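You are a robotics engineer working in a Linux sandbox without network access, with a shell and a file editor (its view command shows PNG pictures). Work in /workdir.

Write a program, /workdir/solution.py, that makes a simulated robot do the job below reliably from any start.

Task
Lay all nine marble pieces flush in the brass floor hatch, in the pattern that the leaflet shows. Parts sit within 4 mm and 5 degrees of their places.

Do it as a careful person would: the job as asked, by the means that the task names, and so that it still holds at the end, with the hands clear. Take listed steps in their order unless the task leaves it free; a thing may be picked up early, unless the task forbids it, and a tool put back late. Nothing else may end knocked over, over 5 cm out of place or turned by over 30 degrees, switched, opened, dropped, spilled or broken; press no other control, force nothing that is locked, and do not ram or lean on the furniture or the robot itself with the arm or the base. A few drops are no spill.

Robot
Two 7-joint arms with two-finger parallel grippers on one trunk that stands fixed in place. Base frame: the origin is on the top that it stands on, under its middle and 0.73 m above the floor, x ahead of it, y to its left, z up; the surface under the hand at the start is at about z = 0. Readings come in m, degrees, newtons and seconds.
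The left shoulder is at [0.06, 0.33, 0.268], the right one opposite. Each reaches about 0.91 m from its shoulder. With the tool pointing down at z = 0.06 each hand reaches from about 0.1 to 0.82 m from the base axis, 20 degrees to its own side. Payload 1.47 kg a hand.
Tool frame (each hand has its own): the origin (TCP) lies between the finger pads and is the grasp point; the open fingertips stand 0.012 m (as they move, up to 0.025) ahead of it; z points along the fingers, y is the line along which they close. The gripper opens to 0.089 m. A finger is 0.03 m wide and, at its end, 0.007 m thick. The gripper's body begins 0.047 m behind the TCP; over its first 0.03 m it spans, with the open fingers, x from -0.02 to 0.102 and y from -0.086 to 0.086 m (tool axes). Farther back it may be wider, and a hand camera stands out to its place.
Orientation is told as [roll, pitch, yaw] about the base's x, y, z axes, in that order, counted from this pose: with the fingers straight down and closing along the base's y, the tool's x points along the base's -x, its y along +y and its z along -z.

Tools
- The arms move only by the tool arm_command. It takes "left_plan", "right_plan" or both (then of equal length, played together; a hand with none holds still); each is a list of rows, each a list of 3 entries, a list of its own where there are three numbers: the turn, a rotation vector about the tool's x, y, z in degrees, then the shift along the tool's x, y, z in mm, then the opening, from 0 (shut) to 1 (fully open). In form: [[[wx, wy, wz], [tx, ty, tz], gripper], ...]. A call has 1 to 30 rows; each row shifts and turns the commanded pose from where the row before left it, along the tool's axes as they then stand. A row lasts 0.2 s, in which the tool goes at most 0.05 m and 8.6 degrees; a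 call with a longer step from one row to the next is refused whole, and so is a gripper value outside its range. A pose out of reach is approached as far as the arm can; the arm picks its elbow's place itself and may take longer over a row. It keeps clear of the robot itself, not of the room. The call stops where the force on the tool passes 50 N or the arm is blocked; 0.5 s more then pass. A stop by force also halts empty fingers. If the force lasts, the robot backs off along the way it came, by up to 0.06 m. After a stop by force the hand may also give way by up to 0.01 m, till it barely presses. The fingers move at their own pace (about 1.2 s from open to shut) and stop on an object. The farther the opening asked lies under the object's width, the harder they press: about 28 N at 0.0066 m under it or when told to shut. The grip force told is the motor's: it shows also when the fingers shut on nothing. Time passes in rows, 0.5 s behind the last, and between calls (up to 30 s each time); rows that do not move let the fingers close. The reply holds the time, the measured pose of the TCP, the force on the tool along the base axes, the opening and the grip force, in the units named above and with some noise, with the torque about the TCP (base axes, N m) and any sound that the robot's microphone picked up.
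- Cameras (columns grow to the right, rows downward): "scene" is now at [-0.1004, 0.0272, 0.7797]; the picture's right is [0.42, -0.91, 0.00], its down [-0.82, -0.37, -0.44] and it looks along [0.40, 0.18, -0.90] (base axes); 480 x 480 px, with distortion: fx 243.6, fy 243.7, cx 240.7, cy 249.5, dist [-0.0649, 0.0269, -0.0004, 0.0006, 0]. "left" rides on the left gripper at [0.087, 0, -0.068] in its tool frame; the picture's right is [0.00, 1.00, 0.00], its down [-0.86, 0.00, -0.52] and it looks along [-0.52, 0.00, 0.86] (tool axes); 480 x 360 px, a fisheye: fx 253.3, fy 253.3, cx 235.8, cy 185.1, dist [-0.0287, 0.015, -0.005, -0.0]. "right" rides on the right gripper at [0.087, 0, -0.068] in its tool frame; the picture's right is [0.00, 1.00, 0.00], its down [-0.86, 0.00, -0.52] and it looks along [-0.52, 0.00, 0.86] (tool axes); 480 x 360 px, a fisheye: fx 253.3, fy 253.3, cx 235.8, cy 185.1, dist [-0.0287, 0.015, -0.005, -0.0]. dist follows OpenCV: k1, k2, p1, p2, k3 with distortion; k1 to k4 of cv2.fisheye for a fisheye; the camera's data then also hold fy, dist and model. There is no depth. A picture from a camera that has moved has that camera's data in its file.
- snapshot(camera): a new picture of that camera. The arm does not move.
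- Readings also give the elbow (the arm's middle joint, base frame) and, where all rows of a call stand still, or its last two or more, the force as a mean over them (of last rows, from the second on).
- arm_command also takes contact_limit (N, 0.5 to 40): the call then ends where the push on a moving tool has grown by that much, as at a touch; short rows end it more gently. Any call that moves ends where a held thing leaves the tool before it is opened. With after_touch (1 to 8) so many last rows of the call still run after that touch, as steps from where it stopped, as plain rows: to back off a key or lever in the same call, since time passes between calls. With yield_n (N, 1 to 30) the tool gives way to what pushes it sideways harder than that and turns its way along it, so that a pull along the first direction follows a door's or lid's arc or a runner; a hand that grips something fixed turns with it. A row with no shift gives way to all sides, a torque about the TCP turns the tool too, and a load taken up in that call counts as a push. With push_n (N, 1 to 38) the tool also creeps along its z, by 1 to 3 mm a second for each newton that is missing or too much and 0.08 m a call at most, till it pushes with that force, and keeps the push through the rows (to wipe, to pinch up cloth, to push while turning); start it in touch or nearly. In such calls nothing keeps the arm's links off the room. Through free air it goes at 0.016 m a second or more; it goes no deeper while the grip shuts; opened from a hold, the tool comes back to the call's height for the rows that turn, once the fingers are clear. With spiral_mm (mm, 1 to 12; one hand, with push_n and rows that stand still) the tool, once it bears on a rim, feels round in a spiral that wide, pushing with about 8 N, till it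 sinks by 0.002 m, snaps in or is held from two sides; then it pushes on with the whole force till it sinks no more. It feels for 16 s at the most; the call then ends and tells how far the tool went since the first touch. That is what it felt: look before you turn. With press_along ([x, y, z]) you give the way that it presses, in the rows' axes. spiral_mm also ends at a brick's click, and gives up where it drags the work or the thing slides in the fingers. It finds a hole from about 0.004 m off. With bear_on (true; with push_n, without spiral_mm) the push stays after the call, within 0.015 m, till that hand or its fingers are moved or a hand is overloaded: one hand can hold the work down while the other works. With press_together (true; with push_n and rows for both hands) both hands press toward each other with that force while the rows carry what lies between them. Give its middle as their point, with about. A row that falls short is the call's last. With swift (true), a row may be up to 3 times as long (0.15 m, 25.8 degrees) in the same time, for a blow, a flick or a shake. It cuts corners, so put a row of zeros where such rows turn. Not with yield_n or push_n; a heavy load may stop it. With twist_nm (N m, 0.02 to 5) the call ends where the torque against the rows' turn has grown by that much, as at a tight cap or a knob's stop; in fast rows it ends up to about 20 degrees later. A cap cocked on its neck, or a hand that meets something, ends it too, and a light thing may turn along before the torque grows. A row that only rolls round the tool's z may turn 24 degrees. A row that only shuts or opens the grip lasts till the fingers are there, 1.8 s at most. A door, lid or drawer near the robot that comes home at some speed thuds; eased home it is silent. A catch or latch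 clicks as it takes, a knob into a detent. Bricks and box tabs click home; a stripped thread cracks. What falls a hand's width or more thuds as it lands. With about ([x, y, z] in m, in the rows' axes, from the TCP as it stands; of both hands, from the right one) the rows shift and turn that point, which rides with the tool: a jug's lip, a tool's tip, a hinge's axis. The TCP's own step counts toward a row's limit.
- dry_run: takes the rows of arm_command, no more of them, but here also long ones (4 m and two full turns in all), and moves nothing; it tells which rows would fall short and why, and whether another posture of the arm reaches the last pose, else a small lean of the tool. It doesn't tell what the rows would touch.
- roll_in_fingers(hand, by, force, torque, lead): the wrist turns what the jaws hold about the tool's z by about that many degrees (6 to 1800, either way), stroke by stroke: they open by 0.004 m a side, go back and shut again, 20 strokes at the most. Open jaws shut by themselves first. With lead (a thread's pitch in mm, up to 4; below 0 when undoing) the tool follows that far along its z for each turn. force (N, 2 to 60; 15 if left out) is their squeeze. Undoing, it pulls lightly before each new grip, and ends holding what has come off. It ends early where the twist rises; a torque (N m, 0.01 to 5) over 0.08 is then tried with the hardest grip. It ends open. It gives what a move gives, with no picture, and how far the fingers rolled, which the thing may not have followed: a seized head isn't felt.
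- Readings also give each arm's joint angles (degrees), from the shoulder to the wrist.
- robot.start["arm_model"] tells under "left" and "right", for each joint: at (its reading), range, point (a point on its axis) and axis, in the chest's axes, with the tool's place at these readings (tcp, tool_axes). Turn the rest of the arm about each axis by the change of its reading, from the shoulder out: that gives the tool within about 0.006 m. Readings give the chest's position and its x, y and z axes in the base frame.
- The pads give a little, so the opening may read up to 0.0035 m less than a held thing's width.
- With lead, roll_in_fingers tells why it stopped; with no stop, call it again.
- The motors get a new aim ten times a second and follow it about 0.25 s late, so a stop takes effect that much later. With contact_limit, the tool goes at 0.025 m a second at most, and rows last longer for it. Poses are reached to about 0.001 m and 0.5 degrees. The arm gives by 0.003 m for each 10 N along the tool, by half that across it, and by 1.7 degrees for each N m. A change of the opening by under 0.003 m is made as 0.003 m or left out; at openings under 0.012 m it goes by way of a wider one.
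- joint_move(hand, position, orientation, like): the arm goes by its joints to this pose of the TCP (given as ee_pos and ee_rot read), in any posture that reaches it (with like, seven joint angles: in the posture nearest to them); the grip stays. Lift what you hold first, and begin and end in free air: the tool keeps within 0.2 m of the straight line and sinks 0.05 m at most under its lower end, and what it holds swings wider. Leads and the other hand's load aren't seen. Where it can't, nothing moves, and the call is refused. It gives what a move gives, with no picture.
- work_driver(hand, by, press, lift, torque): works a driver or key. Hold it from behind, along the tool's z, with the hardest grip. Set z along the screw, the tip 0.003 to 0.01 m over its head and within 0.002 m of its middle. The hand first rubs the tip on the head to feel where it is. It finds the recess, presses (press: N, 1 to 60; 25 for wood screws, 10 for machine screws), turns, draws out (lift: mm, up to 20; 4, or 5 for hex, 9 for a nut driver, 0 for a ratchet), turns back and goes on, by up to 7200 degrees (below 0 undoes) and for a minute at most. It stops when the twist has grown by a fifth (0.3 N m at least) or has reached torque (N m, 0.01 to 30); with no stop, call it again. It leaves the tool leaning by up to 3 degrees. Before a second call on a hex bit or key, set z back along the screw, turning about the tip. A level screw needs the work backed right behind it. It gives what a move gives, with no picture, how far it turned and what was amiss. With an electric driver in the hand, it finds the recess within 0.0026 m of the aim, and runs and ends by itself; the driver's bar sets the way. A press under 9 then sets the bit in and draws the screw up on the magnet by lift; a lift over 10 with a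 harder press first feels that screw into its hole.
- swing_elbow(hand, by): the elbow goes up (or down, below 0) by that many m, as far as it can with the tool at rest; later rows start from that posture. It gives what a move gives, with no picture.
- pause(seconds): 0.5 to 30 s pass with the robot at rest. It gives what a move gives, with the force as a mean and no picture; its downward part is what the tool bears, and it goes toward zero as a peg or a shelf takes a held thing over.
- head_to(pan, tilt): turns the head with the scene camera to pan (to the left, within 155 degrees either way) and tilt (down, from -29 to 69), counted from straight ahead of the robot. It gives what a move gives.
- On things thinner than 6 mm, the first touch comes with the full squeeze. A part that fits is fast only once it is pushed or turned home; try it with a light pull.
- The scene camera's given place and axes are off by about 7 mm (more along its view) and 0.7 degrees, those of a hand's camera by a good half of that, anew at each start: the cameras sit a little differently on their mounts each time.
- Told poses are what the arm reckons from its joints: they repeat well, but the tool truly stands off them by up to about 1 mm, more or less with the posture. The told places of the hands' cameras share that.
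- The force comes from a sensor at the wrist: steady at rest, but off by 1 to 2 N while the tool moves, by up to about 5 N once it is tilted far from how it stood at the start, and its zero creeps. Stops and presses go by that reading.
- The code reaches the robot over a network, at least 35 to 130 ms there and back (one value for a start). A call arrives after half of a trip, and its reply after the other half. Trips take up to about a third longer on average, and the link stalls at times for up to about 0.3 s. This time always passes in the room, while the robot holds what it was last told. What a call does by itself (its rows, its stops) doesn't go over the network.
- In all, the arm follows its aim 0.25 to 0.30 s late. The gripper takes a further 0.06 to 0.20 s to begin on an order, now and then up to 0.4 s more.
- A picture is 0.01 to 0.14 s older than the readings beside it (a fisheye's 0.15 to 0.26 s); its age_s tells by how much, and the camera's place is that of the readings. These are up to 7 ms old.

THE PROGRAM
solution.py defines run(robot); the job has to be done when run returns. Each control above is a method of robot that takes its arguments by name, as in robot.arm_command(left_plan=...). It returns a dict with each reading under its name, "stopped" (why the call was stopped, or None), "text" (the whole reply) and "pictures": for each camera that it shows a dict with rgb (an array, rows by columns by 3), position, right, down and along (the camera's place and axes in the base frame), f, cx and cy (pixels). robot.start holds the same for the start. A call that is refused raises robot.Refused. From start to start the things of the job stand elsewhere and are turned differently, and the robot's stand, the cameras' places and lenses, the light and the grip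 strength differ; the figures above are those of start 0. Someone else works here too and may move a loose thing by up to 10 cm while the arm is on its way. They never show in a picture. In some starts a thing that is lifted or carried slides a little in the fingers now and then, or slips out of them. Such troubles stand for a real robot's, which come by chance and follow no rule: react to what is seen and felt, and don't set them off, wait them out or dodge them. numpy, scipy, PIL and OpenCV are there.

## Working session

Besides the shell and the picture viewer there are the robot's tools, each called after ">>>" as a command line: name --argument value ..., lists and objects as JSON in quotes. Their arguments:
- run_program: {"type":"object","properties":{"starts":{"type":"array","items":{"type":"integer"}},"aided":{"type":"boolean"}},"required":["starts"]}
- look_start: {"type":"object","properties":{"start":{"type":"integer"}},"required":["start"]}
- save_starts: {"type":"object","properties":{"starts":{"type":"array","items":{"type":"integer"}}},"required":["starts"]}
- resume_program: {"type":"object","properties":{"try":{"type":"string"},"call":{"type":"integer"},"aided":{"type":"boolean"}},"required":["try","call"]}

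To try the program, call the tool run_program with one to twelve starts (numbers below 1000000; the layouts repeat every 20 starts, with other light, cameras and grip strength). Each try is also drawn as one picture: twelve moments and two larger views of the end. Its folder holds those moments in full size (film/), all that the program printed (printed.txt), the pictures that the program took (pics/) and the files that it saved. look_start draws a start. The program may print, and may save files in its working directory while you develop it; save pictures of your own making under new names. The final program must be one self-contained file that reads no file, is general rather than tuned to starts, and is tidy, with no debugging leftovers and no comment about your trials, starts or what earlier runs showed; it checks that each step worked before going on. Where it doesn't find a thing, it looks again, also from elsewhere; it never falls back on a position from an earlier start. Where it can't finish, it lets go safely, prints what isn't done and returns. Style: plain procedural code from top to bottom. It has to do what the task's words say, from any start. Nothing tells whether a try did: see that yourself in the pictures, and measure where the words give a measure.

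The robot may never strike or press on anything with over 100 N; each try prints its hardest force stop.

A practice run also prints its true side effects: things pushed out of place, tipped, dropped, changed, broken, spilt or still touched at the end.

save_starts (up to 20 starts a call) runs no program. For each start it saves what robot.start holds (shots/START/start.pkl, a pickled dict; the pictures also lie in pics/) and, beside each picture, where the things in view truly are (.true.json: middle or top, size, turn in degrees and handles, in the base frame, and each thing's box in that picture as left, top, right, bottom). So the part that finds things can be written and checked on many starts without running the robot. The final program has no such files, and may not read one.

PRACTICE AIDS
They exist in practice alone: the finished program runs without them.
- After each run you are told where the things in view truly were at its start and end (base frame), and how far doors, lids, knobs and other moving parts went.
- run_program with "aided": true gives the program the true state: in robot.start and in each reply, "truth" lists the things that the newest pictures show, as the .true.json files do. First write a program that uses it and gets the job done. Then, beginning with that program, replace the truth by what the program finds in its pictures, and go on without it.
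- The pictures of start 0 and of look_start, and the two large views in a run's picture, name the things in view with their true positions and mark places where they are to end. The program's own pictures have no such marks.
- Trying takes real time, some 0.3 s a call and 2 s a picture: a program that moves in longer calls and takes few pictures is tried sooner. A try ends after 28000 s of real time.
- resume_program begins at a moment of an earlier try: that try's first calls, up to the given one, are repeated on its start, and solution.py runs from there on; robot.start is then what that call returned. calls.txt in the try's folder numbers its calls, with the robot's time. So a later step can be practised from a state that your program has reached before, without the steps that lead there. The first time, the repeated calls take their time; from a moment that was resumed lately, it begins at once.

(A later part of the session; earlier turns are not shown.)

```bash
cd /workdir && cat src/c_find.py src/d_move.py
```

```text
# ---------------------------------------------------------------- finding things

WORKSPACE = np.array([[0.0, -0.5], [0.64, 0.72]])
CELL = 2 * MM
BRASS_REDNESS = 1.13
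# How a piece may lean where it has come to rest on an edge.
STEEP_LEANS = {kind: [pose(roll=sign * angle) for sign in (1, -1)] + [pose(pitch=sign * angle) for sign in pitches]
               for kind, angle, pitches in (("strip", 28, ()), ("white", 25, (1, -1)), ("black", 25, (1, -1)),
                                            ("diamond", 45, (1, -1)))}


def likeness(kind, rgb):
    """A value that is higher by 1 or more on a thing of this kind than on what lies round it."""
    tone = np.sqrt(np.maximum(rgb, 0) + 10)
    if kind == "hatch":
        return (tone[..., 1] - tone[..., 2]) / 1.5
    if kind == "white":
        return tone.min(-1) / 1.3
    if kind == "black":
        return -tone.max(-1) / 1.3
    return (tone[..., 0] - tone[..., 1]) / 0.8


def probes(kind):
    """Pairs of points just inside and just outside the outline of a kind."""
    outline = RIM_OUTER * SQUARE if kind == "hatch" else OUTLINE[kind]
    spacing, gap = {"hatch": (20 * MM, 5 * MM), "strip": (10 * MM, 3 * MM)}.get(kind, (8 * MM, 3 * MM))
    points, sides = along_outline(outline, spacing, 5 * MM)
    normals = side_normals(outline)[sides]
    return at_height(points - gap * normals, 0.0), at_height(points + gap * normals, 0.0)


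def upper_face(kind, T):
    """The map from a piece's outline to the face that it turns up."""
    if stands(T):
        return level_pose(T, T[2, 3] + WIDTH[kind] / 2) @ np.diag([1, THICK / WIDTH[kind], 1, 1])
    return T @ pose(z=THICK / 2)


def contrast(view, kind, T):
    """The share of a piece's outline along which the view shows the right step in colour."""
    inner, outer = (to_pixels(view, apply(upper_face(kind, T), p))[:, None] for p in probes(kind))
    seen = (sample(view["clear"], inner, cv2.INTER_NEAREST) & sample(view["clear"], outer, cv2.INTER_NEAREST)) > 0
    step = likeness(kind, sample(view["image"], inner)) - likeness(kind, sample(view["image"], outer))
    return float(np.mean(np.clip(step, -0.5, 1) * seen))


def tones_on(view, kind, T):
    """The tones of those points on a piece's upper face that are in view."""
    points = np.vstack([probes(kind)[0] * scale for scale in (0.4, 0.8)])
    pixels = to_pixels(view, apply(upper_face(kind, T), points))[:, None]
    seen = sample(view["clear"], pixels, cv2.INTER_NEAREST)[:, 0] > 0
    return np.sqrt(sample(view["image"], pixels)[seen, 0] + 10)


def has_colour(view, kind, T):
    """Whether the view shows the kind's colour at that pose.

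    Amber is redder than brass, or pink under glare. The tiles are grey, and glare leaves part of a black one dark.
    """
    tones = tones_on(view, kind, T)
    if len(tones) < 10:
        return False
    red, green, blue = np.median(tones, 0)
    cast = view["brass"] / BRASS_REDNESS
    if kind in ("strip", "diamond"):
        pink = red - green * cast > max(0.8, 0.75 * (green - blue))
        return pink or red / green > view["brass"] + 0.045
    darkest = np.percentile(tones.mean(1), 15) / np.sqrt(np.median(view["image"][view["clear"] > 0]) + 10)
    return np.ptp([red / cast, green, blue * cast]) < 2.6 and (darkest > 0.95 if kind == "white" else darkest < 1.1)


def candidates(view, kind, count, area=WORKSPACE):
    """The places in the area where the view, seen from above, looks most like the kind: (score, x, y, yaw)."""
    pad = 64
    xs, ys = (np.arange(low - pad * CELL, high + pad * CELL, CELL) for low, high in area.T)
    pixels = to_pixels(view, np.stack(np.broadcast_arrays(xs[:, None], ys, RIM_TOP), -1))
    seen = sample(view["clear"], pixels, cv2.INTER_NEAREST) > 0
    value = np.where(seen, likeness(kind, sample(view["image"], pixels)), np.nan).astype(np.float32)
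    shape = (len(xs) - 2 * pad, len(ys) - 2 * pad)
    best, best_yaw = np.zeros(shape, np.float32), np.zeros(shape)
    period, step = {"hatch": (90, 3), "strip": (360, 4), "diamond": (90, 15)}.get(kind, (360, 10))
    for yaw in range(0, period, step):
        inner, outer = (np.rint(apply(pose(yaw=yaw), p)[:, :2] / CELL).astype(int) + pad for p in probes(kind))
        score = np.zeros(shape, np.float32)
        for (a, b), (c, d) in zip(inner, outer):
            difference = value[a:a + shape[0], b:b + shape[1]] - value[c:c + shape[0], d:d + shape[1]]
            score += np.clip(cv2.patchNaNs(difference, 0.0), -0.5, 1)
        best_yaw[score > best] = yaw
        best = np.maximum(best, score)
    best = cv2.GaussianBlur(best / len(inner), (0, 0), 0.7)
    found = []
    for _ in range(count):
        i, j = np.unravel_index(np.argmax(best), shape)
        if best[i, j] > 0.45:
            found.append((float(best[i, j]), xs[i + pad], ys[j + pad], best_yaw[i, j]))
        cv2.circle(best, (int(j), int(i)), 14, 0, -1)
    return found


def find_hatch(view):
    """The pose of the middle of the hatch's rim, with its x axis as near to straight ahead as may be."""
    for score, x, y, yaw in candidates(view, "hatch", 1):
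        if score > 0.6:
            return pose(x, y, RIM_TOP, wrap(yaw, 90))
    return None


def find_leaflet(view):
    """The pose of the middle of the leaflet's foot, from the pale sheet's outline round its drawings."""
    along, sheet = np.linspace(0.05, 0.95, 9), LEAFLET[[1, 3]] - LEAFLET[0]
    spots = [(u, v) for u in along for v in (0, 1)] + [(u, v) for u in (0, 1) for v in along]
    outward = np.array([[(u == 1) - 1.0 * (u == 0), (v == 1) - 1.0 * (v == 0)] for u, v in spots]) * [0.02, 0.03]
    inner, outer = (LEAFLET[0] + (np.array(spots) + sign * outward) @ sheet for sign in (-0.6, 1))
    drawings = LEAFLET[0] + np.array([[u, v] for u in (0.14, 0.38, 0.62, 0.86) for v in (0.2, 0.62)]) @ sheet
    tone = np.sqrt(view["image"] + 10)
    bright = tone.sum(2)
    warm = cv2.GaussianBlur(tone[..., 0] - tone[..., 2], (0, 0), 2)
    warm -= np.median(warm)
    feet = np.array([[x, y, 0] for x in np.arange(0.3, 0.75, 0.006) for y in np.arange(-0.3, 0.6, 0.008)])
    best = (0.45, None)
    for yaw in range(-36, 37, 3):
        spots_in, spots_out, spots_drawn = (to_pixels(view, feet[:, None] + apply(pose(yaw=yaw), p))
                                            for p in (inner, outer, drawings))
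        score = 0.7 * np.clip((sample(bright, spots_in) - sample(bright, spots_out)) / 3, -0.5, 1).mean(1)
        score += 0.3 * np.clip(sample(warm, spots_drawn), 0, 1).mean(1)
        if score.max() > best[0]:
            best = (score.max(), pose(*feet[np.argmax(score)], yaw))
    return best[1]


def find_board(views, area):
    """The outline of the parts board in the area, from its blue top, or None."""
    xs, ys = (np.arange(low, high, CELL) for low, high in area.T)
    grid = np.stack(np.broadcast_arrays(xs[:, None], ys, BOARD_TOP), -1)
    blue = np.full(grid.shape[:2], -np.inf)
    for view in views:
        pixels = to_pixels(view, grid)
        tone = np.sqrt(sample(cv2.GaussianBlur(view["image"], (0, 0), 1), pixels) + 10)
        seen = sample(view["clear"], pixels, cv2.INTER_NEAREST) > 0
        blue[seen] = np.maximum(blue, tone[..., 2] - tone[..., 0])[seen]
    if np.isfinite(blue).mean() < 0.7:
        return None
    table, board = np.percentile(blue[np.isfinite(blue)], [50, 95])
    mask = cv2.morphologyEx((blue > (table + 2 * board) / 3).astype(np.uint8), cv2.MORPH_OPEN, np.ones((3, 3)))
    patches = cv2.connectedComponents(cv2.dilate(mask, np.ones((15, 15))))[1] * mask
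    if board - table < 0.7 or not patches.any():
        return None
    largest = patches == 1 + np.argmax(np.bincount(patches.ravel())[1:])
    middle, size, yaw = cv2.minAreaRect(grid[largest][:, :2].astype(np.float32))
    return apply(pose(*middle, 0.0, yaw), at_height(SQUARE * (np.array(size) / 2 + 6 * MM), 0.0))[:, :2]


def support_of(fitted):
    return fitted[1]


def rests_on_something(kind, T):
    """Whether a leaning pose is plausible: no corner under the table, and a rise of about a board's thickness."""
    underside = apply(T, at_height(OUTLINE[kind], -THICK / 2))[:, 2]
    return np.ptp(underside) > 6 * MM and underside.min() > -3 * MM


def fit_lying(views, kind, guess, shift, any_way_round):
    """Fits a piece that lies flat or leans on something."""
    turns = {"strip": (0, 180), "diamond": (0,)}.get(kind, (0, 90, 180, 270)) if any_way_round else (0,)
    doubt = [shift, shift, 3 * MM, 10, 4, 2] if kind == "strip" else [shift, shift, 3 * MM, 9, 9, 5]
    first = max((fit(views, EDGES[kind], guess @ pose(yaw=turn), doubt) for turn in turns), key=support_of)
    leaning = max(first, fit(views, EDGES[kind], first[0], doubt), key=support_of)
    level = level_pose(leaning[0], leaning[0][2, 3])
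    flat = fit(views, EDGES[kind], level, [1.5 * MM, 1.5 * MM, 3 * MM, 0, 0, 1.5])
    leans = [(leaning, 0.04)]
    if max(support_of(flat), support_of(leaning)) < 0.8:
        # A steep lean is looked for on the same line of sight, at the height that it would give the piece.
        sight = level[:3, 3] - views[-1]["pose"][:3, 3]
        for lean in STEEP_LEANS[kind]:
            rise = -apply(lean, corners(kind))[:, 2].min() - level[2, 3]
            leans.append((fit(views, EDGES[kind], pose(*(sight * rise / sight[2])) @ level @ lean, doubt), 0.08))
    plausible = [(flat, 0.0)] + [(fitted, margin) for fitted, margin in leans if rests_on_something(kind, fitted[0])]
    return max(plausible, key=lambda entry: support_of(entry[0]) - entry[1])[0]


def fit_standing(views, kind, guess):
    """Fits a strip or the diamond that stands on its side."""
    edges = np.vstack([EDGES[kind], corner_edges(kind)])
    turns = [pose(roll=90), pose(roll=-90) if kind == "strip" else pose(yaw=90, roll=90)]
    doubt = [5 * MM, 4 * MM, 5 * MM, 0, 2 if kind == "strip" else 4, 0]
    return max((fit(views, edges, level_pose(guess, guess[2, 3]) @ turn, doubt) for turn in turns), key=support_of)


def fit_piece(views, kind, guess, shift=3 * MM, any_way_round=False):
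    """Fits a loose piece however it has come to rest. Gives its pose and support."""
    lying = fit_lying(views, kind, level_pose(guess, guess[2, 3]) if stands(guess) else guess, shift, any_way_round)
    if kind in ("white", "black"):
        return lying
    standing = fit_standing(views, kind, guess if stands(guess) else lying[0])
    return standing if support_of(standing) > max(support_of(lying) + 0.04, 0.65) else lying


def gap_between(a, b):
    """The width of the gap between two convex outlines; below 0 where they overlap."""
    def beyond(first, second):
        normals = side_normals(first)
        return ((second @ normals.T).min(0) - (first * normals).sum(1)).max()
    return max(beyond(a, b), beyond(b, a))


def footprint(kind, T):
    """A piece's outline as seen from above."""
    return cv2.convexHull(apply(T, corners(kind))[:, :2].round(4).astype(np.float32))[:, 0].astype(float)


def sinks_into(kind, T, others):
    """Whether a fitted pose overlaps one of the other pieces (kind, pose) without lying on top of it."""
    return any(gap_between(footprint(kind, T), footprint(k, other)) < -6 * MM and T[2, 3] < other[2, 3] + 6 * MM
               for k, other in others)


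def find_pieces(views, kind, count, taken, area=WORKSPACE):
    """Up to count pieces of a kind, best first, that do not coincide with any of the taken (kind, pose)."""
    spots = [spot for view in views for spot in candidates(view, kind, count + 5, area)]
    guesses = []
    for _, x, y, yaw in sorted(spots, reverse=True):
        guess = pose(x, y, RIM_TOP - THICK / 2, yaw)
        if not any(apart(guess, other) < 8 * MM for other in guesses + [T for k, T in taken if k == kind]):
            guesses.append(guess)
    scored = []
    for guess in guesses[:2 * count + 4]:
        T, support = fit_piece(views, kind, guess, 4 * MM, any_way_round=True)
        colour = max(contrast(view, kind, T) * has_colour(view, kind, T) for view in views)
        # Glare washes a black tile out, so a clear outline makes up for weak contrast.
        needed = 0.25 if kind == "black" and support > 0.8 else 0.55
        if support > 0.6 and colour > needed and -2 * MM < T[2, 3] < 50 * MM:
            scored.append((support + colour, T))
    found = []
    for _, T in sorted(scored, key=lambda s: -s[0]):
        if not sinks_into(kind, T, taken + [(kind, other) for other in found]):
            found.append(T)
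    return found[:count]


# ---------------------------------------------------------------- moving the hands

SIDE = {"left": 1, "right": -1}
OTHER = {"left": "right", "right": "left"}
SHOULDER = {hand: np.array([0.06, 0.33 * side, 0.268]) for hand, side in SIDE.items()}
DOWN = np.diag([-1.0, 1.0, -1.0, 1.0])
FULL_OPENING = 89 * MM
CARRY_HEIGHT = 0.078
# At this height the fingers pass over the leaflet and the wrist stays under the shelf on the wall.
TOP_HEIGHT = 0.3
# An arm's usual joint angles when it reaches toward the middle of the table.
POSTURE = [40, -5, 0, 115, 0, 65, -50]

# What the program knows: the last reading and the busy hand; each hand's opening, its camera's mount and how red
# brass looks to it; the poses of the hatch and the leaflet; the boards; the loose pieces and the filled places;
# finds that a closer look did not bear out, tool poses that failed, and the drags and presses already made.
known = {}


def reading(hand, name):
    return known["reading"][hand + "_" + name]


def wrench(hand):
    return np.concatenate([reading(hand, "wrist_force"), reading(hand, "wrist_torque")])


def tool_pose(hand):
    roll, pitch, yaw = reading(hand, "ee_rot")
    return pose(*reading(hand, "ee_pos"), yaw, pitch, roll) @ DOWN


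def upright(x, y, z, heading, lean=0.0):
    """A tool pose pointing down; with lean the camera's side rises."""
    return pose(x, y, z, heading, lean) @ DOWN


def heading_of(tool):
    return yaw_of(tool @ DOWN)


def raised(T, by):
    return pose(z=by) @ T


def raised_to(T, height):
    return raised(T, max(0.0, height - T[2, 3]))


def backed_off(tool, by):
    return tool @ pose(z=-by)


def mismatch(a, b):
    """How far two poses are apart, with a turn counted at an arm of 0.1 m."""
    step = step_of(inverse(a) @ b)
    return np.linalg.norm(step[:3]) + 0.1 * np.linalg.norm(step[3:])


def bearing(hand, tool):
    x, y = tool[:2, 3] - SHOULDER[hand][:2]
    return np.degrees(np.arctan2(y, x))


def wrist_angle(hand, tool):
    """Where the wrist stands in its one turn of travel, from 0 to 360."""
    return (heading_of(tool) - bearing(hand, tool)) % 360


def interpolate(hand, waypoints, step=40 * MM, turn_step=8.0):
    """Poses from the tool through the waypoints, turning the way round that the wrist allows."""
    path = [tool_pose(hand)]
    wrist = 180 + SIDE[hand] * reading(hand, "joint angles")[6]
    wrist += wrap(wrist_angle(hand, path[0]) - wrist)
    for goal in waypoints:
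        start = path[-1]
        turn = wrap(heading_of(goal) - heading_of(start))
        wrist += turn - wrap(bearing(hand, goal) - bearing(hand, start))
        detour = 360 * (int(wrist < -12) - int(wrist > 372)) * (mismatch(start, goal) > 40 * MM)
        turn, wrist = turn + detour, wrist + detour
        lean = step_of(inverse(pose(yaw=turn) @ start) @ goal) * [0, 0, 0, 1, 1, 1]
        distance = np.linalg.norm(goal[:3, 3] - start[:3, 3])
        count = int(np.ceil(max(distance / step, (abs(turn) + np.degrees(np.linalg.norm(lean))) / turn_step) - 1e-6))
        for share in np.arange(1, count + 1) / max(count, 1):
            T = pose(yaw=turn * share) @ start @ nudge(lean * share)
            T[:3, 3] = start[:3, 3] + share * (goal[:3, 3] - start[:3, 3])
            path.append(T)
    return path


def rows_of(path, opening):
    steps = [step_of(inverse(a) @ b) for a, b in zip(path, path[1:])]
    grip = float(np.clip(opening / FULL_OPENING, 0, 1))
    return [[np.degrees(s[3:]).tolist(), (s[:3] / MM).tolist(), grip] for s in steps]


def move(robot, hand, waypoints, step=40 * MM, settle=0, **limits):
    """Moves through the waypoints and rests for settle rows. Tells whether the hand got there unhindered."""
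    path = interpolate(hand, waypoints, step)
    path += [path[-1]] * settle
    for first in range(0, len(path) - 1, 30):
        part = path[first:first + 31]
        known["reading"] = robot.arm_command(**{hand + "_plan": rows_of(part, known["opening"][hand])}, **limits)
        if known["reading"]["stopped"] or mismatch(part[-1], tool_pose(hand)) > 12 * MM:
            return False
    return True


def creep(robot, hand, waypoints, force=3.0, step=1.5 * MM):
    """Moves slowly and stops at a touch. Tells whether nothing was touched."""
    return move(robot, hand, waypoints, step, contact_limit=force)


def set_opening(robot, hand, opening):
    known["opening"][hand] = opening
    move(robot, hand, [], settle=1)


def in_reach(robot, hand, waypoints):
    path = interpolate(hand, waypoints, 80 * MM, 30.0)
    if len(path) > 31:
        path = interpolate(hand, waypoints, 300 * MM, 90.0)
    if len(path) < 2:
        return True
    try:
        return "fall short" not in robot.dry_run(**{hand + "_plan": rows_of(path, known["opening"][hand])})["text"]
    except robot.Refused:
        return False


def look(robot, hand):
    picture = robot.snapshot(camera=hand)["pictures"][hand]
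    view = make_view(picture, known["mount"][hand], tool_pose(hand), reading(hand, "gripper_width"))
    return dict(view, brass=known["brass"][hand])


def look_from_head(robot):
    return dict(make_view(robot.snapshot(camera="scene")["pictures"]["scene"]), brass=BRASS_REDNESS)


def gate(hand):
    """A high pose in front of the hand's own shoulder, where the elbow swings freely."""
    return upright(0.3, 0.27 * SIDE[hand], TOP_HEIGHT, 90 * SIDE[hand])


def rest(hand):
    return upright(0.22, 0.58 * SIDE[hand], TOP_HEIGHT, 90 * SIDE[hand])


def parked(hand):
    return mismatch(tool_pose(hand), rest(hand)) < 15 * MM


def raise_elbow(robot, hand):
    known["reading"] = robot.swing_elbow(hand=hand, by=0.3)


def unwind(robot, hand):
    """Turns the shoulder's joints back to the usual posture, at a reach where that hardly moves the tool."""
    position, heading = [0.4, 0.04 * SIDE[hand], TOP_HEIGHT], 90 * SIDE[hand]
    if move(robot, hand, [upright(*position, heading)]):
        try:
            known["reading"] = robot.joint_move(hand=hand, position=position, orientation=[0, 0, heading], like=POSTURE)
        except robot.Refused as refusal:
            print("The arm keeps its posture:", refusal)


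def park(robot, hand):
    """Takes the hand up and out to its own side, in the usual posture and with the elbow upright."""
    if not parked(hand):
        move(robot, hand, [raised_to(tool_pose(hand), TOP_HEIGHT)])
        if move(robot, hand, [gate(hand)]):
            if reading(hand, "joint angles")[1] > 0:
                unwind(robot, hand)
            if move(robot, hand, [gate(hand), rest(hand)]):
                raise_elbow(robot, hand)


def take_turn(robot, hand):
    """Makes room for this hand, and brings it forward if it is parked or its shoulder has wound itself round."""
    park(robot, OTHER[hand])
    known["busy"] = hand
    if reading(hand, "joint angles")[0] > 170 or reading(hand, "joint angles")[2] > 120:
        park(robot, hand)
    if parked(hand):
        move(robot, hand, [gate(hand)])
        raise_elbow(robot, hand)


# ---------------------------------------------------------------- keeping clear

def lattice(xs, ys, zs, spacing):
    return box(*(np.linspace(a, b, 2 + int(abs(b - a) / spacing)) for a, b in (xs, ys, zs)))


# The gripper's knuckles, its camera and the wrist, as points in the tool frame.
HAND_BODY = np.vstack([lattice((-0.02, 0.02), (-0.086, 0.086), (-0.047, -0.11), 0.03),
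                       lattice((0.02, 0.105), (-0.04, 0.04), (-0.047, -0.12), 0.03),
                       lattice((-0.045, 0.045), (-0.05, 0.05), (-0.11, -0.3), 0.05)])


def distance_to(points, outline, T, bottom, top):
    """How far the points keep from a prism on the outline; below 0 where one is inside."""
    local = apply(inverse(T), points)
    normals = side_normals(outline)
    beside = (local[:, :2] @ normals.T - (outline * normals).sum(1)).max(1)
    return np.maximum(beside, np.maximum(bottom - local[:, 2], local[:, 2] - top)).min()


def room_by_leaflet(points):
    section = np.array([[0.0, 0.0], [0.193, 0.0], LEAFLET[2, ::2]])
    return distance_to(points, section, known["leaflet"] @ pose(roll=90), -0.21, 0.21)


def room_by_robot(hand, points):
    """How far the points keep from the arm's own foot, from the other arm and from the head's post."""
    columns = np.array([SHOULDER[hand][:2], SHOULDER[OTHER[hand]][:2], [0.0, 0.0]])
    return (np.linalg.norm(points[:, None, :2] - columns, axis=2) - [0.066, 0.1, 0.05]).min()


def room_by_pieces(points, pieces):
    """How far the points keep from the pieces (kind, pose), from the hatch's walls and from the boards.

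    The boards count as a little lower than they are, since a fingertip may come down on one.
    """
    wall = np.array([[RIM_OUTER, RIM_OUTER], [WALL, RIM_OUTER], [WALL, -RIM_OUTER], [RIM_OUTER, -RIM_OUTER]])
    room = [distance_to(points, wall, known["hatch"] @ pose(yaw=yaw), -RIM_TOP, 0.0) for yaw in (0, 90, 180, 270)]
    room += [distance_to(points, board, np.eye(4), -1.0, BOARD_TOP - 2.5 * MM) for board in known["boards"].values()]
    return min(room + [distance_to(points, OUTLINE[kind], T, -THICK / 2, THICK / 2) for kind, T in pieces])


def wrist_of(tool):
    return tool[:3, 3] - 0.247 * tool[:3, 2]


def room_in_reach(hand, tool):
    """How far the wrist keeps from the arm's folded and stretched limits, and from the other arm."""
    own, other = wrist_of(tool) - SHOULDER[hand], wrist_of(tool) - SHOULDER[OTHER[hand]]
    span = np.hypot(np.hypot(*own[:2]) - 0.076, own[2])
    return min(span - 0.095, 0.645 - span, np.hypot(*other[:2]) - 0.24)


def awkwardness(hand, tool):
    """Small for a tool pose with room to spare, more as it gets tight, infinite where it can't be."""
    body = apply(tool, HAND_BODY)
    leaflet, reach, columns = room_by_leaflet(body), room_in_reach(hand, tool), room_by_robot(hand, body)
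    floor = body[:, 2].min() - 33 * MM
    if leaflet < 5 * MM or reach < 0 or columns < 0 or floor < 0:
        return np.inf
    wrist = abs(wrist_angle(hand, tool) - 180)
    shortfalls = [1 - leaflet / 0.06, 1 - reach / 0.04, 1 - columns / 0.04, 1 - floor / 0.025, (wrist - 155) / 40]
    return sum(max(0.0, s) for s in shortfalls) + np.hypot(*(tool[:3, 3] - SHOULDER[hand])[:2])


def take_route(robot, hand, goal, height, load, onward):
    """Goes to the goal by the first route, at that height or more, that is clear of the leaflet and in reach."""
    start, body = tool_pose(hand), np.vstack([HAND_BODY, load])
    at_start, at_goal = (room_by_leaflet(apply(T, body)) for T in (start, goal))
    needed = min(27 * MM, at_start, at_goal) - 2 * MM
    if at_goal < 3 * MM:
        return False
    middle = (start[1, 3] + goal[1, 3]) / 2
    spots = [(0.3, start[1, 3]), (0.26, middle), (0.27, 0.05), (0.3, middle)]
    for level in (height, max(height, 0.15), TOP_HEIGHT):
        up, over = (raised_to(T, level) for T in (start, goal))
        turns = [[upright(*spot, up[2, 3], heading_of(T)) for T in (start, goal)] for spot in spots]
        routes = [[up] + turn + [over, goal] for turn in [[]] + turns]
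        clear = [route for route in routes
                 if min(room_by_leaflet(apply(T, body)) for T in interpolate(hand, route)) > needed]
        for route in clear[:1] + clear[1:][-1:]:
            if in_reach(robot, hand, route + list(onward)):
                return move(robot, hand, route, settle=1)
    return False


def travel(robot, hand, goal, height=CARRY_HEIGHT, load=np.zeros((0, 3)), onward=()):
    """Goes to the goal at that height or more. Tells whether the hand got there.

    The load is what the hand holds, as points in the tool frame; the onward poses have to be in reach too.
    An elbow that a reach close to the shoulder has swung aside is set upright before a long way.
    """
    start = tool_pose(hand)
    elbow = apply(pose(yaw=-bearing(hand, start)), reading(hand, "elbow") - SHOULDER[hand])
    if abs(elbow[1]) > 0.13 and apart(start, goal) > 0.08:
        height, spot = max(height, CARRY_HEIGHT), start.copy()
        spot[:3, 3] = *gate(hand)[:2, 3], max(height, start[2, 3])
        if take_route(robot, hand, spot, height, load, ()):
            raise_elbow(robot, hand)
        elif known["reading"]["stopped"]:
            return False
    return take_route(robot, hand, goal, height, load, onward)
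```

```bash
cd /workdir && cat src/e_survey.py; sed -n 1,250p src/f_handle.py
```

```text
# ---------------------------------------------------------------- getting to know the table

# The leaflet's steps: the kind of piece and its places in the hatch's frame.
STEPS = [("strip", [pose(62.5 * MM, 0, -THICK / 2, 90), pose(-62.5 * MM, 0, -THICK / 2, -90)]),
         ("strip", [pose(0, 62.5 * MM, -THICK / 2, 180), pose(0, -62.5 * MM, -THICK / 2, 0)]),
         ("white", [pose(25 * MM, -25 * MM, -THICK / 2, -90), pose(-25 * MM, 25 * MM, -THICK / 2, 90)]),
         ("black", [pose(25 * MM, 25 * MM, -THICK / 2, 0), pose(-25 * MM, -25 * MM, -THICK / 2, 180)]),
         ("diamond", [pose(0, 0, -THICK / 2, 45)])]
PLACES = [(step, kind, T) for step, (kind, poses) in enumerate(STEPS) for T in poses]


def in_hatch(T):
    """The base frame's pose of a pose in the hatch's frame."""
    return known["hatch"] @ T


def laid_pieces(but=None):
    return [(PLACES[place][1], in_hatch(PLACES[place][2])) for place in known["laid"] if place != but]


def missing(kind):
    """How many pieces of the kind are neither laid nor known to lie somewhere."""
    return sum(k == kind for _, k, _ in PLACES) - sum(k == kind for k, _ in laid_pieces() + known["loose"])


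def spot_hatch(robot):
    """Looks for the hatch and the leaflet with the head turned one way after another. Tells whether it found both."""
    hatch = leaflet = None
    for pan, tilt in ((20, 62), (40, 55), (0, 55), (-25, 55), (15, 40), (25, 69), (5, 69)):
        known["reading"] = robot.head_to(pan=pan, tilt=tilt)
        view = look_from_head(robot)
        hatch = find_hatch(view) if hatch is None else hatch
        leaflet = find_leaflet(view) if leaflet is None else leaflet
        if hatch is not None and leaflet is not None:
            known.update(hatch=hatch, leaflet=leaflet)
            return True
    return False


def fit_hatch(view, guess, shift):
    return fit([view], EDGES["hatch"], guess, [shift, shift, 0.7 * MM, 0.1, 0.1, 0.5])


def follow_hatch(view, shift=3 * MM):
    """Measures the hatch anew, searching the whole view if it has moved by more than about the shift.

    Tells whether it was seen.
    """
    T, support = fit_hatch(view, known["hatch"], shift)
    if support < 0.6:
        guess = find_hatch(view)
        if guess is None:
            return False
        guess = guess @ pose(yaw=90 * round(wrap(yaw_of(known["hatch"]) - yaw_of(guess)) / 90))
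        T, support = fit([view], EDGES["hatch"], guess, [4 * MM, 4 * MM, 3 * MM, 0.1, 0.1, 2])
    if support > 0.5:
        known["hatch"] = level_pose(T, RIM_TOP)
    return support > 0.5


def measure_leaflet(views):
    guesses = [known["leaflet"] @ pose(x, y) for x in np.arange(-0.06, 0.061, 0.015) for y in (-0.03, 0, 0.03)]
    T, support = max((fit(views, EDGES["leaflet"], guess, [8 * MM, 10 * MM, 0, 0, 0, 3]) for guess in guesses),
                     key=support_of)
    if support > 0.55:
        known["leaflet"] = T


def calibrate(robot, hand):
    """Measures the hand camera's mount on the hatch. Tells whether the views then agree."""
    take_turn(robot, hand)
    known["mount"][hand], views = np.eye(4), []
    for heading, height in ((45, 0.2), (0, 0.1), (90, 0.09), (135, 0.15)):
        x, y, _ = known["hatch"][:3, 3]
        if travel(robot, hand, upright(x, y, height, SIDE[hand] * heading), height):
            views.append(look(robot, hand))
            if len(views) == 1 and not follow_hatch(views[0]):
                return False
    result = fit_mount(views, known["hatch"])
    if result is None:
        return False
    mount, hatch = result
    views = [dict(view, pose=view["pose"] @ mount) for view in views]
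    known["mount"][hand], known["hatch"] = mount, hatch
    measure_leaflet(views)
    floor = tones_on(views[0], "white", in_hatch(pose(z=-THICK / 2)))
    if len(floor) > 0:
        known["brass"][hand] = np.median(floor[:, 0] / floor[:, 1])
    return all(apart(fit_hatch(view, hatch, 1.5 * MM)[0], hatch) < 1.5 * MM for view in views)


def around(T, radius=0.16):
    return T[:2, 3] + np.array([[-radius], [radius]])


def false_finds():
    """The finds that a closer look has twice not borne out."""
    return [(kind, T) for i, (kind, T) in enumerate(known["doubted"])
            if any(k == kind and apart(T, other) < 15 * MM for k, other in known["doubted"][:i])]


def without_leaflet(view):
    """The view with the leaflet blanked out band by band, so that its drawings aren't taken for pieces."""
    for y in np.linspace(-0.175, 0.175, 6):
        view = cover(view, apply(known["leaflet"] @ pose(y=y), LEAFLET * [1, 1 / 6, 1]))
    return view


def note_pieces(views, area=WORKSPACE):
    """Adds the missing pieces that the views show to the loose ones; black first, as it may look white in glare."""
    views = [without_leaflet(view) for view in views]
    for kind in ("strip", "black", "white", "diamond"):
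        if missing(kind) > 0:
            found = find_pieces(views, kind, missing(kind), laid_pieces() + known["loose"] + false_finds(), area)
            known["loose"] += [(kind, T) for T in found]


def look_from(robot, hand, stations):
    """Views from those of the stations that the hand can get to."""
    take_turn(robot, hand)
    known["opening"][hand] = FULL_OPENING
    views = [look(robot, hand) for station in stations if travel(robot, hand, station, min(0.2, station[2, 3]))]
    if not views:
        park(robot, hand)
    return views


def survey(robot, hand, shift=0.0):
    """Looks over the hand's side of the table, and the board there, from three places."""
    side = SIDE[hand]
    stations = [upright(x + shift, known["hatch"][1, 3] + side * (out - 2 * shift), 0.26, side * 90, 20)
                for x, out in ((0.33, 0.17), (0.27, 0.3), (0.33, 0.43))]
    views = look_from(robot, hand, stations)
    board = find_board([without_leaflet(view) for view in views], around(in_hatch(pose(y=0.24 * side)), 0.21))
    if board is not None:
        known["boards"][hand] = board
    note_pieces(views)


def look_around(robot, hand, T):
    """Looks at the table round a pose from two sides."""
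    x, y = np.clip(T[0, 3], 0.24, known["leaflet"][0, 3] - 0.06), T[1, 3]
    stations = [upright(x, y, 0.17, SIDE[hand] * heading) for heading in (135, 45)]
    note_pieces(look_from(robot, hand, stations), around(T))


def search(robot, kind):
    """Looks for the missing pieces of a kind from more and more places, beginning under the busy hand."""
    busy = known["busy"]
    for T in (tool_pose(busy), known["hatch"]):
        if missing(kind) > 0:
            look_around(robot, busy, T)
    for shift in (0.0, 0.05, -0.05):
        for hand in (known["busy"], OTHER[known["busy"]]):
            if missing(kind) > 0:
                survey(robot, hand, shift)
    if missing(kind) > 0:
        known["doubted"] = []
        park(robot, known["busy"])
        note_pieces([look_from_head(robot)])


# ---------------------------------------------------------------- choosing a piece and a grasp

JAW_PLAY = 10 * MM
# The fingertips take only the top of a piece, so that its lower part can enter the hatch.
GRIP_DEPTH = 9 * MM
# The height of one piece on another on a board; the fingers go lower only slowly and by feel.
PILE_HEIGHT = 44 * MM
# Leans of the tool and depths of the grip: for cramped spots, and for pieces that lie half sunk between others.
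OTHER_GRIPS = [(lean, 12 * MM) for lean in (15, -15, 30, 45)] + [(0, 5 * MM)]
# How far off its middle a piece may be taken.
OFFSETS = {"strip": MM * np.arange(-45, 46, 15), "white": MM * np.arange(-12, 13, 12),
           "black": MM * np.arange(-12, 13, 12), "diamond": [0.0]}


def grasp_pose(kind, turn, offset=0.0, lean=0.0, depth=GRIP_DEPTH):
    """The tool's pose in a piece's frame, with the fingertips that deep below the piece's top."""
    tip = THICK / 2 - depth + 15 * MM * abs(np.sin(np.radians(lean)))
    return pose(yaw=turn) @ pose(offset, 0, tip, 0, lean) @ pose(z=fingertip_reach(WIDTH[kind])) @ DOWN


def leans_steeply(T):
    return tilt_of(T) > 20


def gripped_as(T):
    """The pose by which the tool is aimed at a piece.

    One that leans steeply is taken from straight above, and deeper. One that lies flat at about the height
    of the table's or a board's top is taken to lie on it.
    """
    if leans_steeply(T):
        return level_pose(T, T[2, 3] - 3 * MM)
    z = min((THICK / 2, BOARD_TOP + THICK / 2), key=lambda level: abs(level - T[2, 3]))
    return level_pose(T, z) if tilt_of(T) < 0.5 and abs(z - T[2, 3]) < 3 * MM else T


def opening_for(kind, T, grasp):
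    """The opening with which the jaws pass down both sides of a piece."""
    return np.ptp(apply(inverse(gripped_as(T) @ grasp) @ T, corners(kind))[:, 1]) + JAW_PLAY


def finger_points(opening):
    """The room that the fingers need beside a piece, as points in the tool frame; only their ends are thin."""
    half, tip = opening / 2, fingertip_reach(opening - JAW_PLAY)
    finger = np.vstack([lattice((-15 * MM, 15 * MM), (half - 4 * MM, half + thick), (tip - start, tip - end), 6 * MM)
                        for thick, start, end in MM * np.array([(8, 0, 5), (12.5, 10.5, 42)])])
    return np.vstack([finger, finger * [1, -1, 1]])


def trouble(hand, tool):
    """The awkwardness of a tool pose, and more for each failure with the wrist there or in that very pose."""
    near = [T for h, T in known["failed"] if h == hand and np.linalg.norm(wrist_of(T) - wrist_of(tool)) < 25 * MM]
    return awkwardness(hand, tool) + sum(2 + 1.5 * (mismatch(T, tool) < 20 * MM) for T in near)


def spins(kind):
    """The turns that leave a kind's outline as it is."""
    return [pose(yaw=turn) for turn in ((0, 90, 180, 270) if kind == "diamond" else (0,))]


def others_than(index):
    return laid_pieces() + known["loose"][:index] + known["loose"][index + 1:]


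def turns_of(kind):
    return (0, 180) if kind == "strip" else (0, 90, 180, 270)


def room_for_fingers(kind, T, grasp, others):
    return room_by_pieces(apply(gripped_as(T) @ grasp, finger_points(opening_for(kind, T, grasp))), others)


def grasps_of(kind, T, others, grips):
    """The grasps on a piece that have room for the fingers, as (cost, grasp)."""
    grasps = []
    for turn, offset, (lean, depth) in itertools.product(turns_of(kind), OFFSETS[kind], grips):
        grasp = grasp_pose(kind, turn, offset, lean, depth)
        room = room_for_fingers(kind, T, grasp, others)
        if room > 0 and tilt_of(gripped_as(T) @ grasp) < 50:
            cost = 2 * max(0.0, 1 - room / (5 * MM)) + 80 * abs(offset) + abs(lean) / 30 + 3 * (depth < GRIP_DEPTH)
            skew = opening_for(kind, T, grasp) - JAW_PLAY - WIDTH[kind]
            grasps.append((cost + tilt_of(T) / 100 + 0.3 * skew / MM, grasp))
    return grasps


def hatch_footprint():
    return apply(known["hatch"], at_height(RIM_OUTER * SQUARE, 0.0))[:, :2]


def best_plan(indices, places):
    """The best way to take one of the loose pieces to one of the places, as (piece, hand, grasp, place).

    A piece that can't go straight there is first fetched to a better spot; its place is then None.
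    """
    plans = []
    for index in indices:
        kind, T = known["loose"][index]
        fitting = [place for place in places if PLACES[place][1] == kind and not leans_steeply(T)]
        for grips, targets in (([(0, GRIP_DEPTH)], fitting), (OTHER_GRIPS, [])):
            for cost, grasp in grasps_of(kind, T, others_than(index), grips):
                for hand in SIDE:
                    pick = cost + trouble(hand, gripped_as(T) @ grasp) + 0.3 * (hand != known["busy"])
                    plans.append((pick + 8, index, hand, grasp, None))
                    for place in targets if pick < np.inf else ():
                        put = min(trouble(hand, in_hatch(PLACES[place][2] @ S @ grasp)) for S in spins(kind))
                        plans.append((pick + put, index, hand, grasp, place))
    best = min(plans, key=lambda plan: plan[0], default=(np.inf,))
    return best[1:] if best[0] < np.inf else None


# ---------------------------------------------------------------- picking

def sight_piece(views, index):
    """Measures a loose piece anew. Tells whether it still lies where and how it was thought to."""
    kind, before = known["loose"][index]
    T, support = fit_piece(views[-1:], kind, before, any_way_round=len(views) == 1)
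    seen = support > 0.55 and sum(not has_colour(view, kind, T) for view in views) < 2
    if seen and len(views) > 1:
        T = fit_piece(views, kind, T)[0]
        seen = not sinks_into(kind, T, [piece for piece in laid_pieces() if piece[0] == kind])
    if not seen:
        known["doubted"].append(known["loose"].pop(index))
        note_pieces(views[-1:], around(before))
        return False
    known["loose"][index] = (kind, T)
    return mismatch(level_pose(before, 0.0), level_pose(T, 0.0)) < 25 * MM and not stands(T)


def holding(hand, kind):
    return known["opening"][hand] < WIDTH[kind] and -5 * MM < reading(hand, "gripper_width") - WIDTH[kind] < 5.5 * MM


def viewpoint(hand, tool, number):
    """The poses to look from on the way to a grasp: from either side of the piece, then from close by."""
    distance, swing = ((0.11, 30), (0.07, -30), (0.04, 0))[number]
    wrist = wrist_angle(hand, tool)
    swung = backed_off(tool, distance) @ pose(yaw=wrist - np.clip(wrist + swing, 0, 360))
    spot = swung if awkwardness(hand, swung) < np.inf else backed_off(tool, distance)
    lowest = apply(spot, finger_points(known["opening"][hand]))[:, 2].min()
    return raised(spot, max(0.0, PILE_HEIGHT - lowest))


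def pick(robot, hand, index, grasp):
    """Takes a piece that the hand hovers over. Gives its pose in the tool frame, or None."""
    (kind, T), views = known["loose"][index], []
    for number in range(3):
        if number > 0:
            move(robot, hand, [viewpoint(hand, gripped_as(T) @ grasp, number)], settle=1)
        views.append(look(robot, hand))
        if not sight_piece(views, index):
            return None
        T = known["loose"][index][1]
    tool, known["opening"][hand] = gripped_as(T) @ grasp, opening_for(kind, T, grasp)
    if room_for_fingers(kind, T, grasp, others_than(index)) < -2 * MM:
        return None
    creep(robot, hand, [backed_off(tool, 22 * MM), tool])
    if mismatch(tool_pose(hand), tool) < 4 * MM:
        set_opening(robot, hand, WIDTH[kind] - 12 * MM)
        if holding(hand, kind):
            slide = step_of(inverse(tool) @ tool_pose(hand)) * [1, 0, 1, 0, 1, 0]
            move(robot, hand, [backed_off(tool, 12 * MM)], step=6 * MM)
            if holding(hand, kind):
                del known["loose"][index]
                return inverse(grasp @ nudge(slide))
        set_opening(robot, hand, opening_for(kind, T, grasp))
    move(robot, hand, [backed_off(tool_pose(hand), 45 * MM)], step=10 * MM)
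    return None


def sight_held(view, kind, held):
    """Measures how the piece sits in the fingers, where it may have slid or pivoted. None if it isn't seen."""
    tool, axes = view["tool"], np.abs(held[:3, :3].T)
    best = (None, 0.45)
    for slide, sag, pivot, roll, bonus in ((1.0, 2.5, 1.5, 0.5, 0.0), (4, 4, 7, 3, -0.06)):
        doubt = np.concatenate([axes @ [slide, 0.7, sag] * MM, axes @ [roll, pivot, 0.5]])
        T, support = fit([dict(view, clear=view["lens"])], EDGES[kind], tool @ held, doubt)
        seen = inverse(tool) @ T
        if support + bonus > best[1] and seen[2, 3] > held[2, 3] - 3 * MM:
            best = (seen, support + bonus)
    return best[0]


def let_go(robot, hand, kind):
    """Opens just so far that the piece slides down between the pads, and withdraws."""
    set_opening(robot, hand, WIDTH[kind] + 2.5 * MM)
    set_opening(robot, hand, WIDTH[kind] + 8 * MM)
    move(robot, hand, [backed_off(tool_pose(hand), 22 * MM)], step=11 * MM)


def put_down(robot, hand, kind, held):
    """Lowers the held piece onto whatever lies under it and lets go."""
    tool = tool_pose(hand)
    if creep(robot, hand, [raised(tool, THICK + 6 * MM - (tool @ held)[2, 3])], 2.5, 4 * MM):
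        creep(robot, hand, [raised(tool, THICK / 2 - 2 * MM - (tool @ held)[2, 3])], 2.5)
    if holding(hand, kind):
        known["loose"].append((kind, tool_pose(hand) @ held))
    let_go(robot, hand, kind)


def lies_firm(outline):
    """Whether a piece with that footprint is well on a board or well off both, so that it can't tip over an edge."""
    core = (outline + outline.mean(0)) / 2
    return all(gap_between(outline, board) > 18 * MM
               or (core @ side_normals(board).T - (board * side_normals(board)).sum(1)).max() < -14 * MM
               for board in known["boards"].values())


def set_aside(robot, hand, kind, held, lean=0.0):
    """Puts the held piece down, flat or with a lean, on the nearest free spot where it is easy to take upright."""
    now = tool_pose(hand) @ held
    things = [footprint(k, T) for k, T in known["loose"]] + [hatch_footprint()]
    height = BOARD_TOP - apply(pose(pitch=lean), corners(kind))[:, 2].min()
    spots = []
    for x in np.arange(0.18, 0.45, 0.015):
        for y in known["hatch"][1, 3] + np.arange(-0.36, 0.36, 0.015):
            for yaw in (90, -90) if lean else (yaw_of(now), yaw_of(now) + wrap(90 - yaw_of(now), 180)):
                T = pose(x, y, THICK, yaw)
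                outline = footprint(kind, T @ np.diag([3 if lean else 1, 1, 1, 1]))
                room = min(gap_between(outline, other) for other in things)
                if room > 22 * MM and lies_firm(outline):
                    tool = pose(x, y, height, yaw, lean) @ inverse(held)
                    ease = min(awkwardness(h, T @ grasp_pose(kind, turn)) for h in SIDE for turn in (0, 180))
                    spots.append((ease + awkwardness(hand, tool) + 3 * mismatch(now, T) - 10 * min(room, 0.04), tool))
    for _, tool in sorted(spots, key=lambda spot: spot[0])[:40:4]:
        if travel(robot, hand, raised(tool, 30 * MM), tool[2, 3] + 40 * MM, apply(held, corners(kind)), [tool]):
            break
        if not holding(hand, kind):
            return
    put_down(robot, hand, kind, held)


# ---------------------------------------------------------------- laying

# How far toward the middle of the hatch the pieces of each step enter, where there is room for that.
ENTRY_MARGIN = MM * np.array([2.0, 0.0, 2.5, 0.0, 0.0])
# Where a push on a piece's inner faces ends, in the piece's frame; x points back from the face.
PUSH_ENDS = {"strip": [pose(0, 11 * MM, 0, 90)],
             "white": [pose(-22.5 * MM, 2 * MM, 0, 180), pose(2 * MM, -22.5 * MM, 0, -90)],
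             "black": [pose(-13.5 * MM, -13.5 * MM, 0, -135)], "diamond": []}
SHUT_TIPS = lattice((-15 * MM, 15 * MM), (-7 * MM, 7 * MM), (fingertip_reach(0.0), 0.0), 5 * MM)


def inward(T, by):
    return pose(*(-by * unit(T[:2, 3]))) @ T


def align(robot, hand, kind, held, target):
    """Brings the held piece to hover over the target, a pose in the hatch's frame.
```

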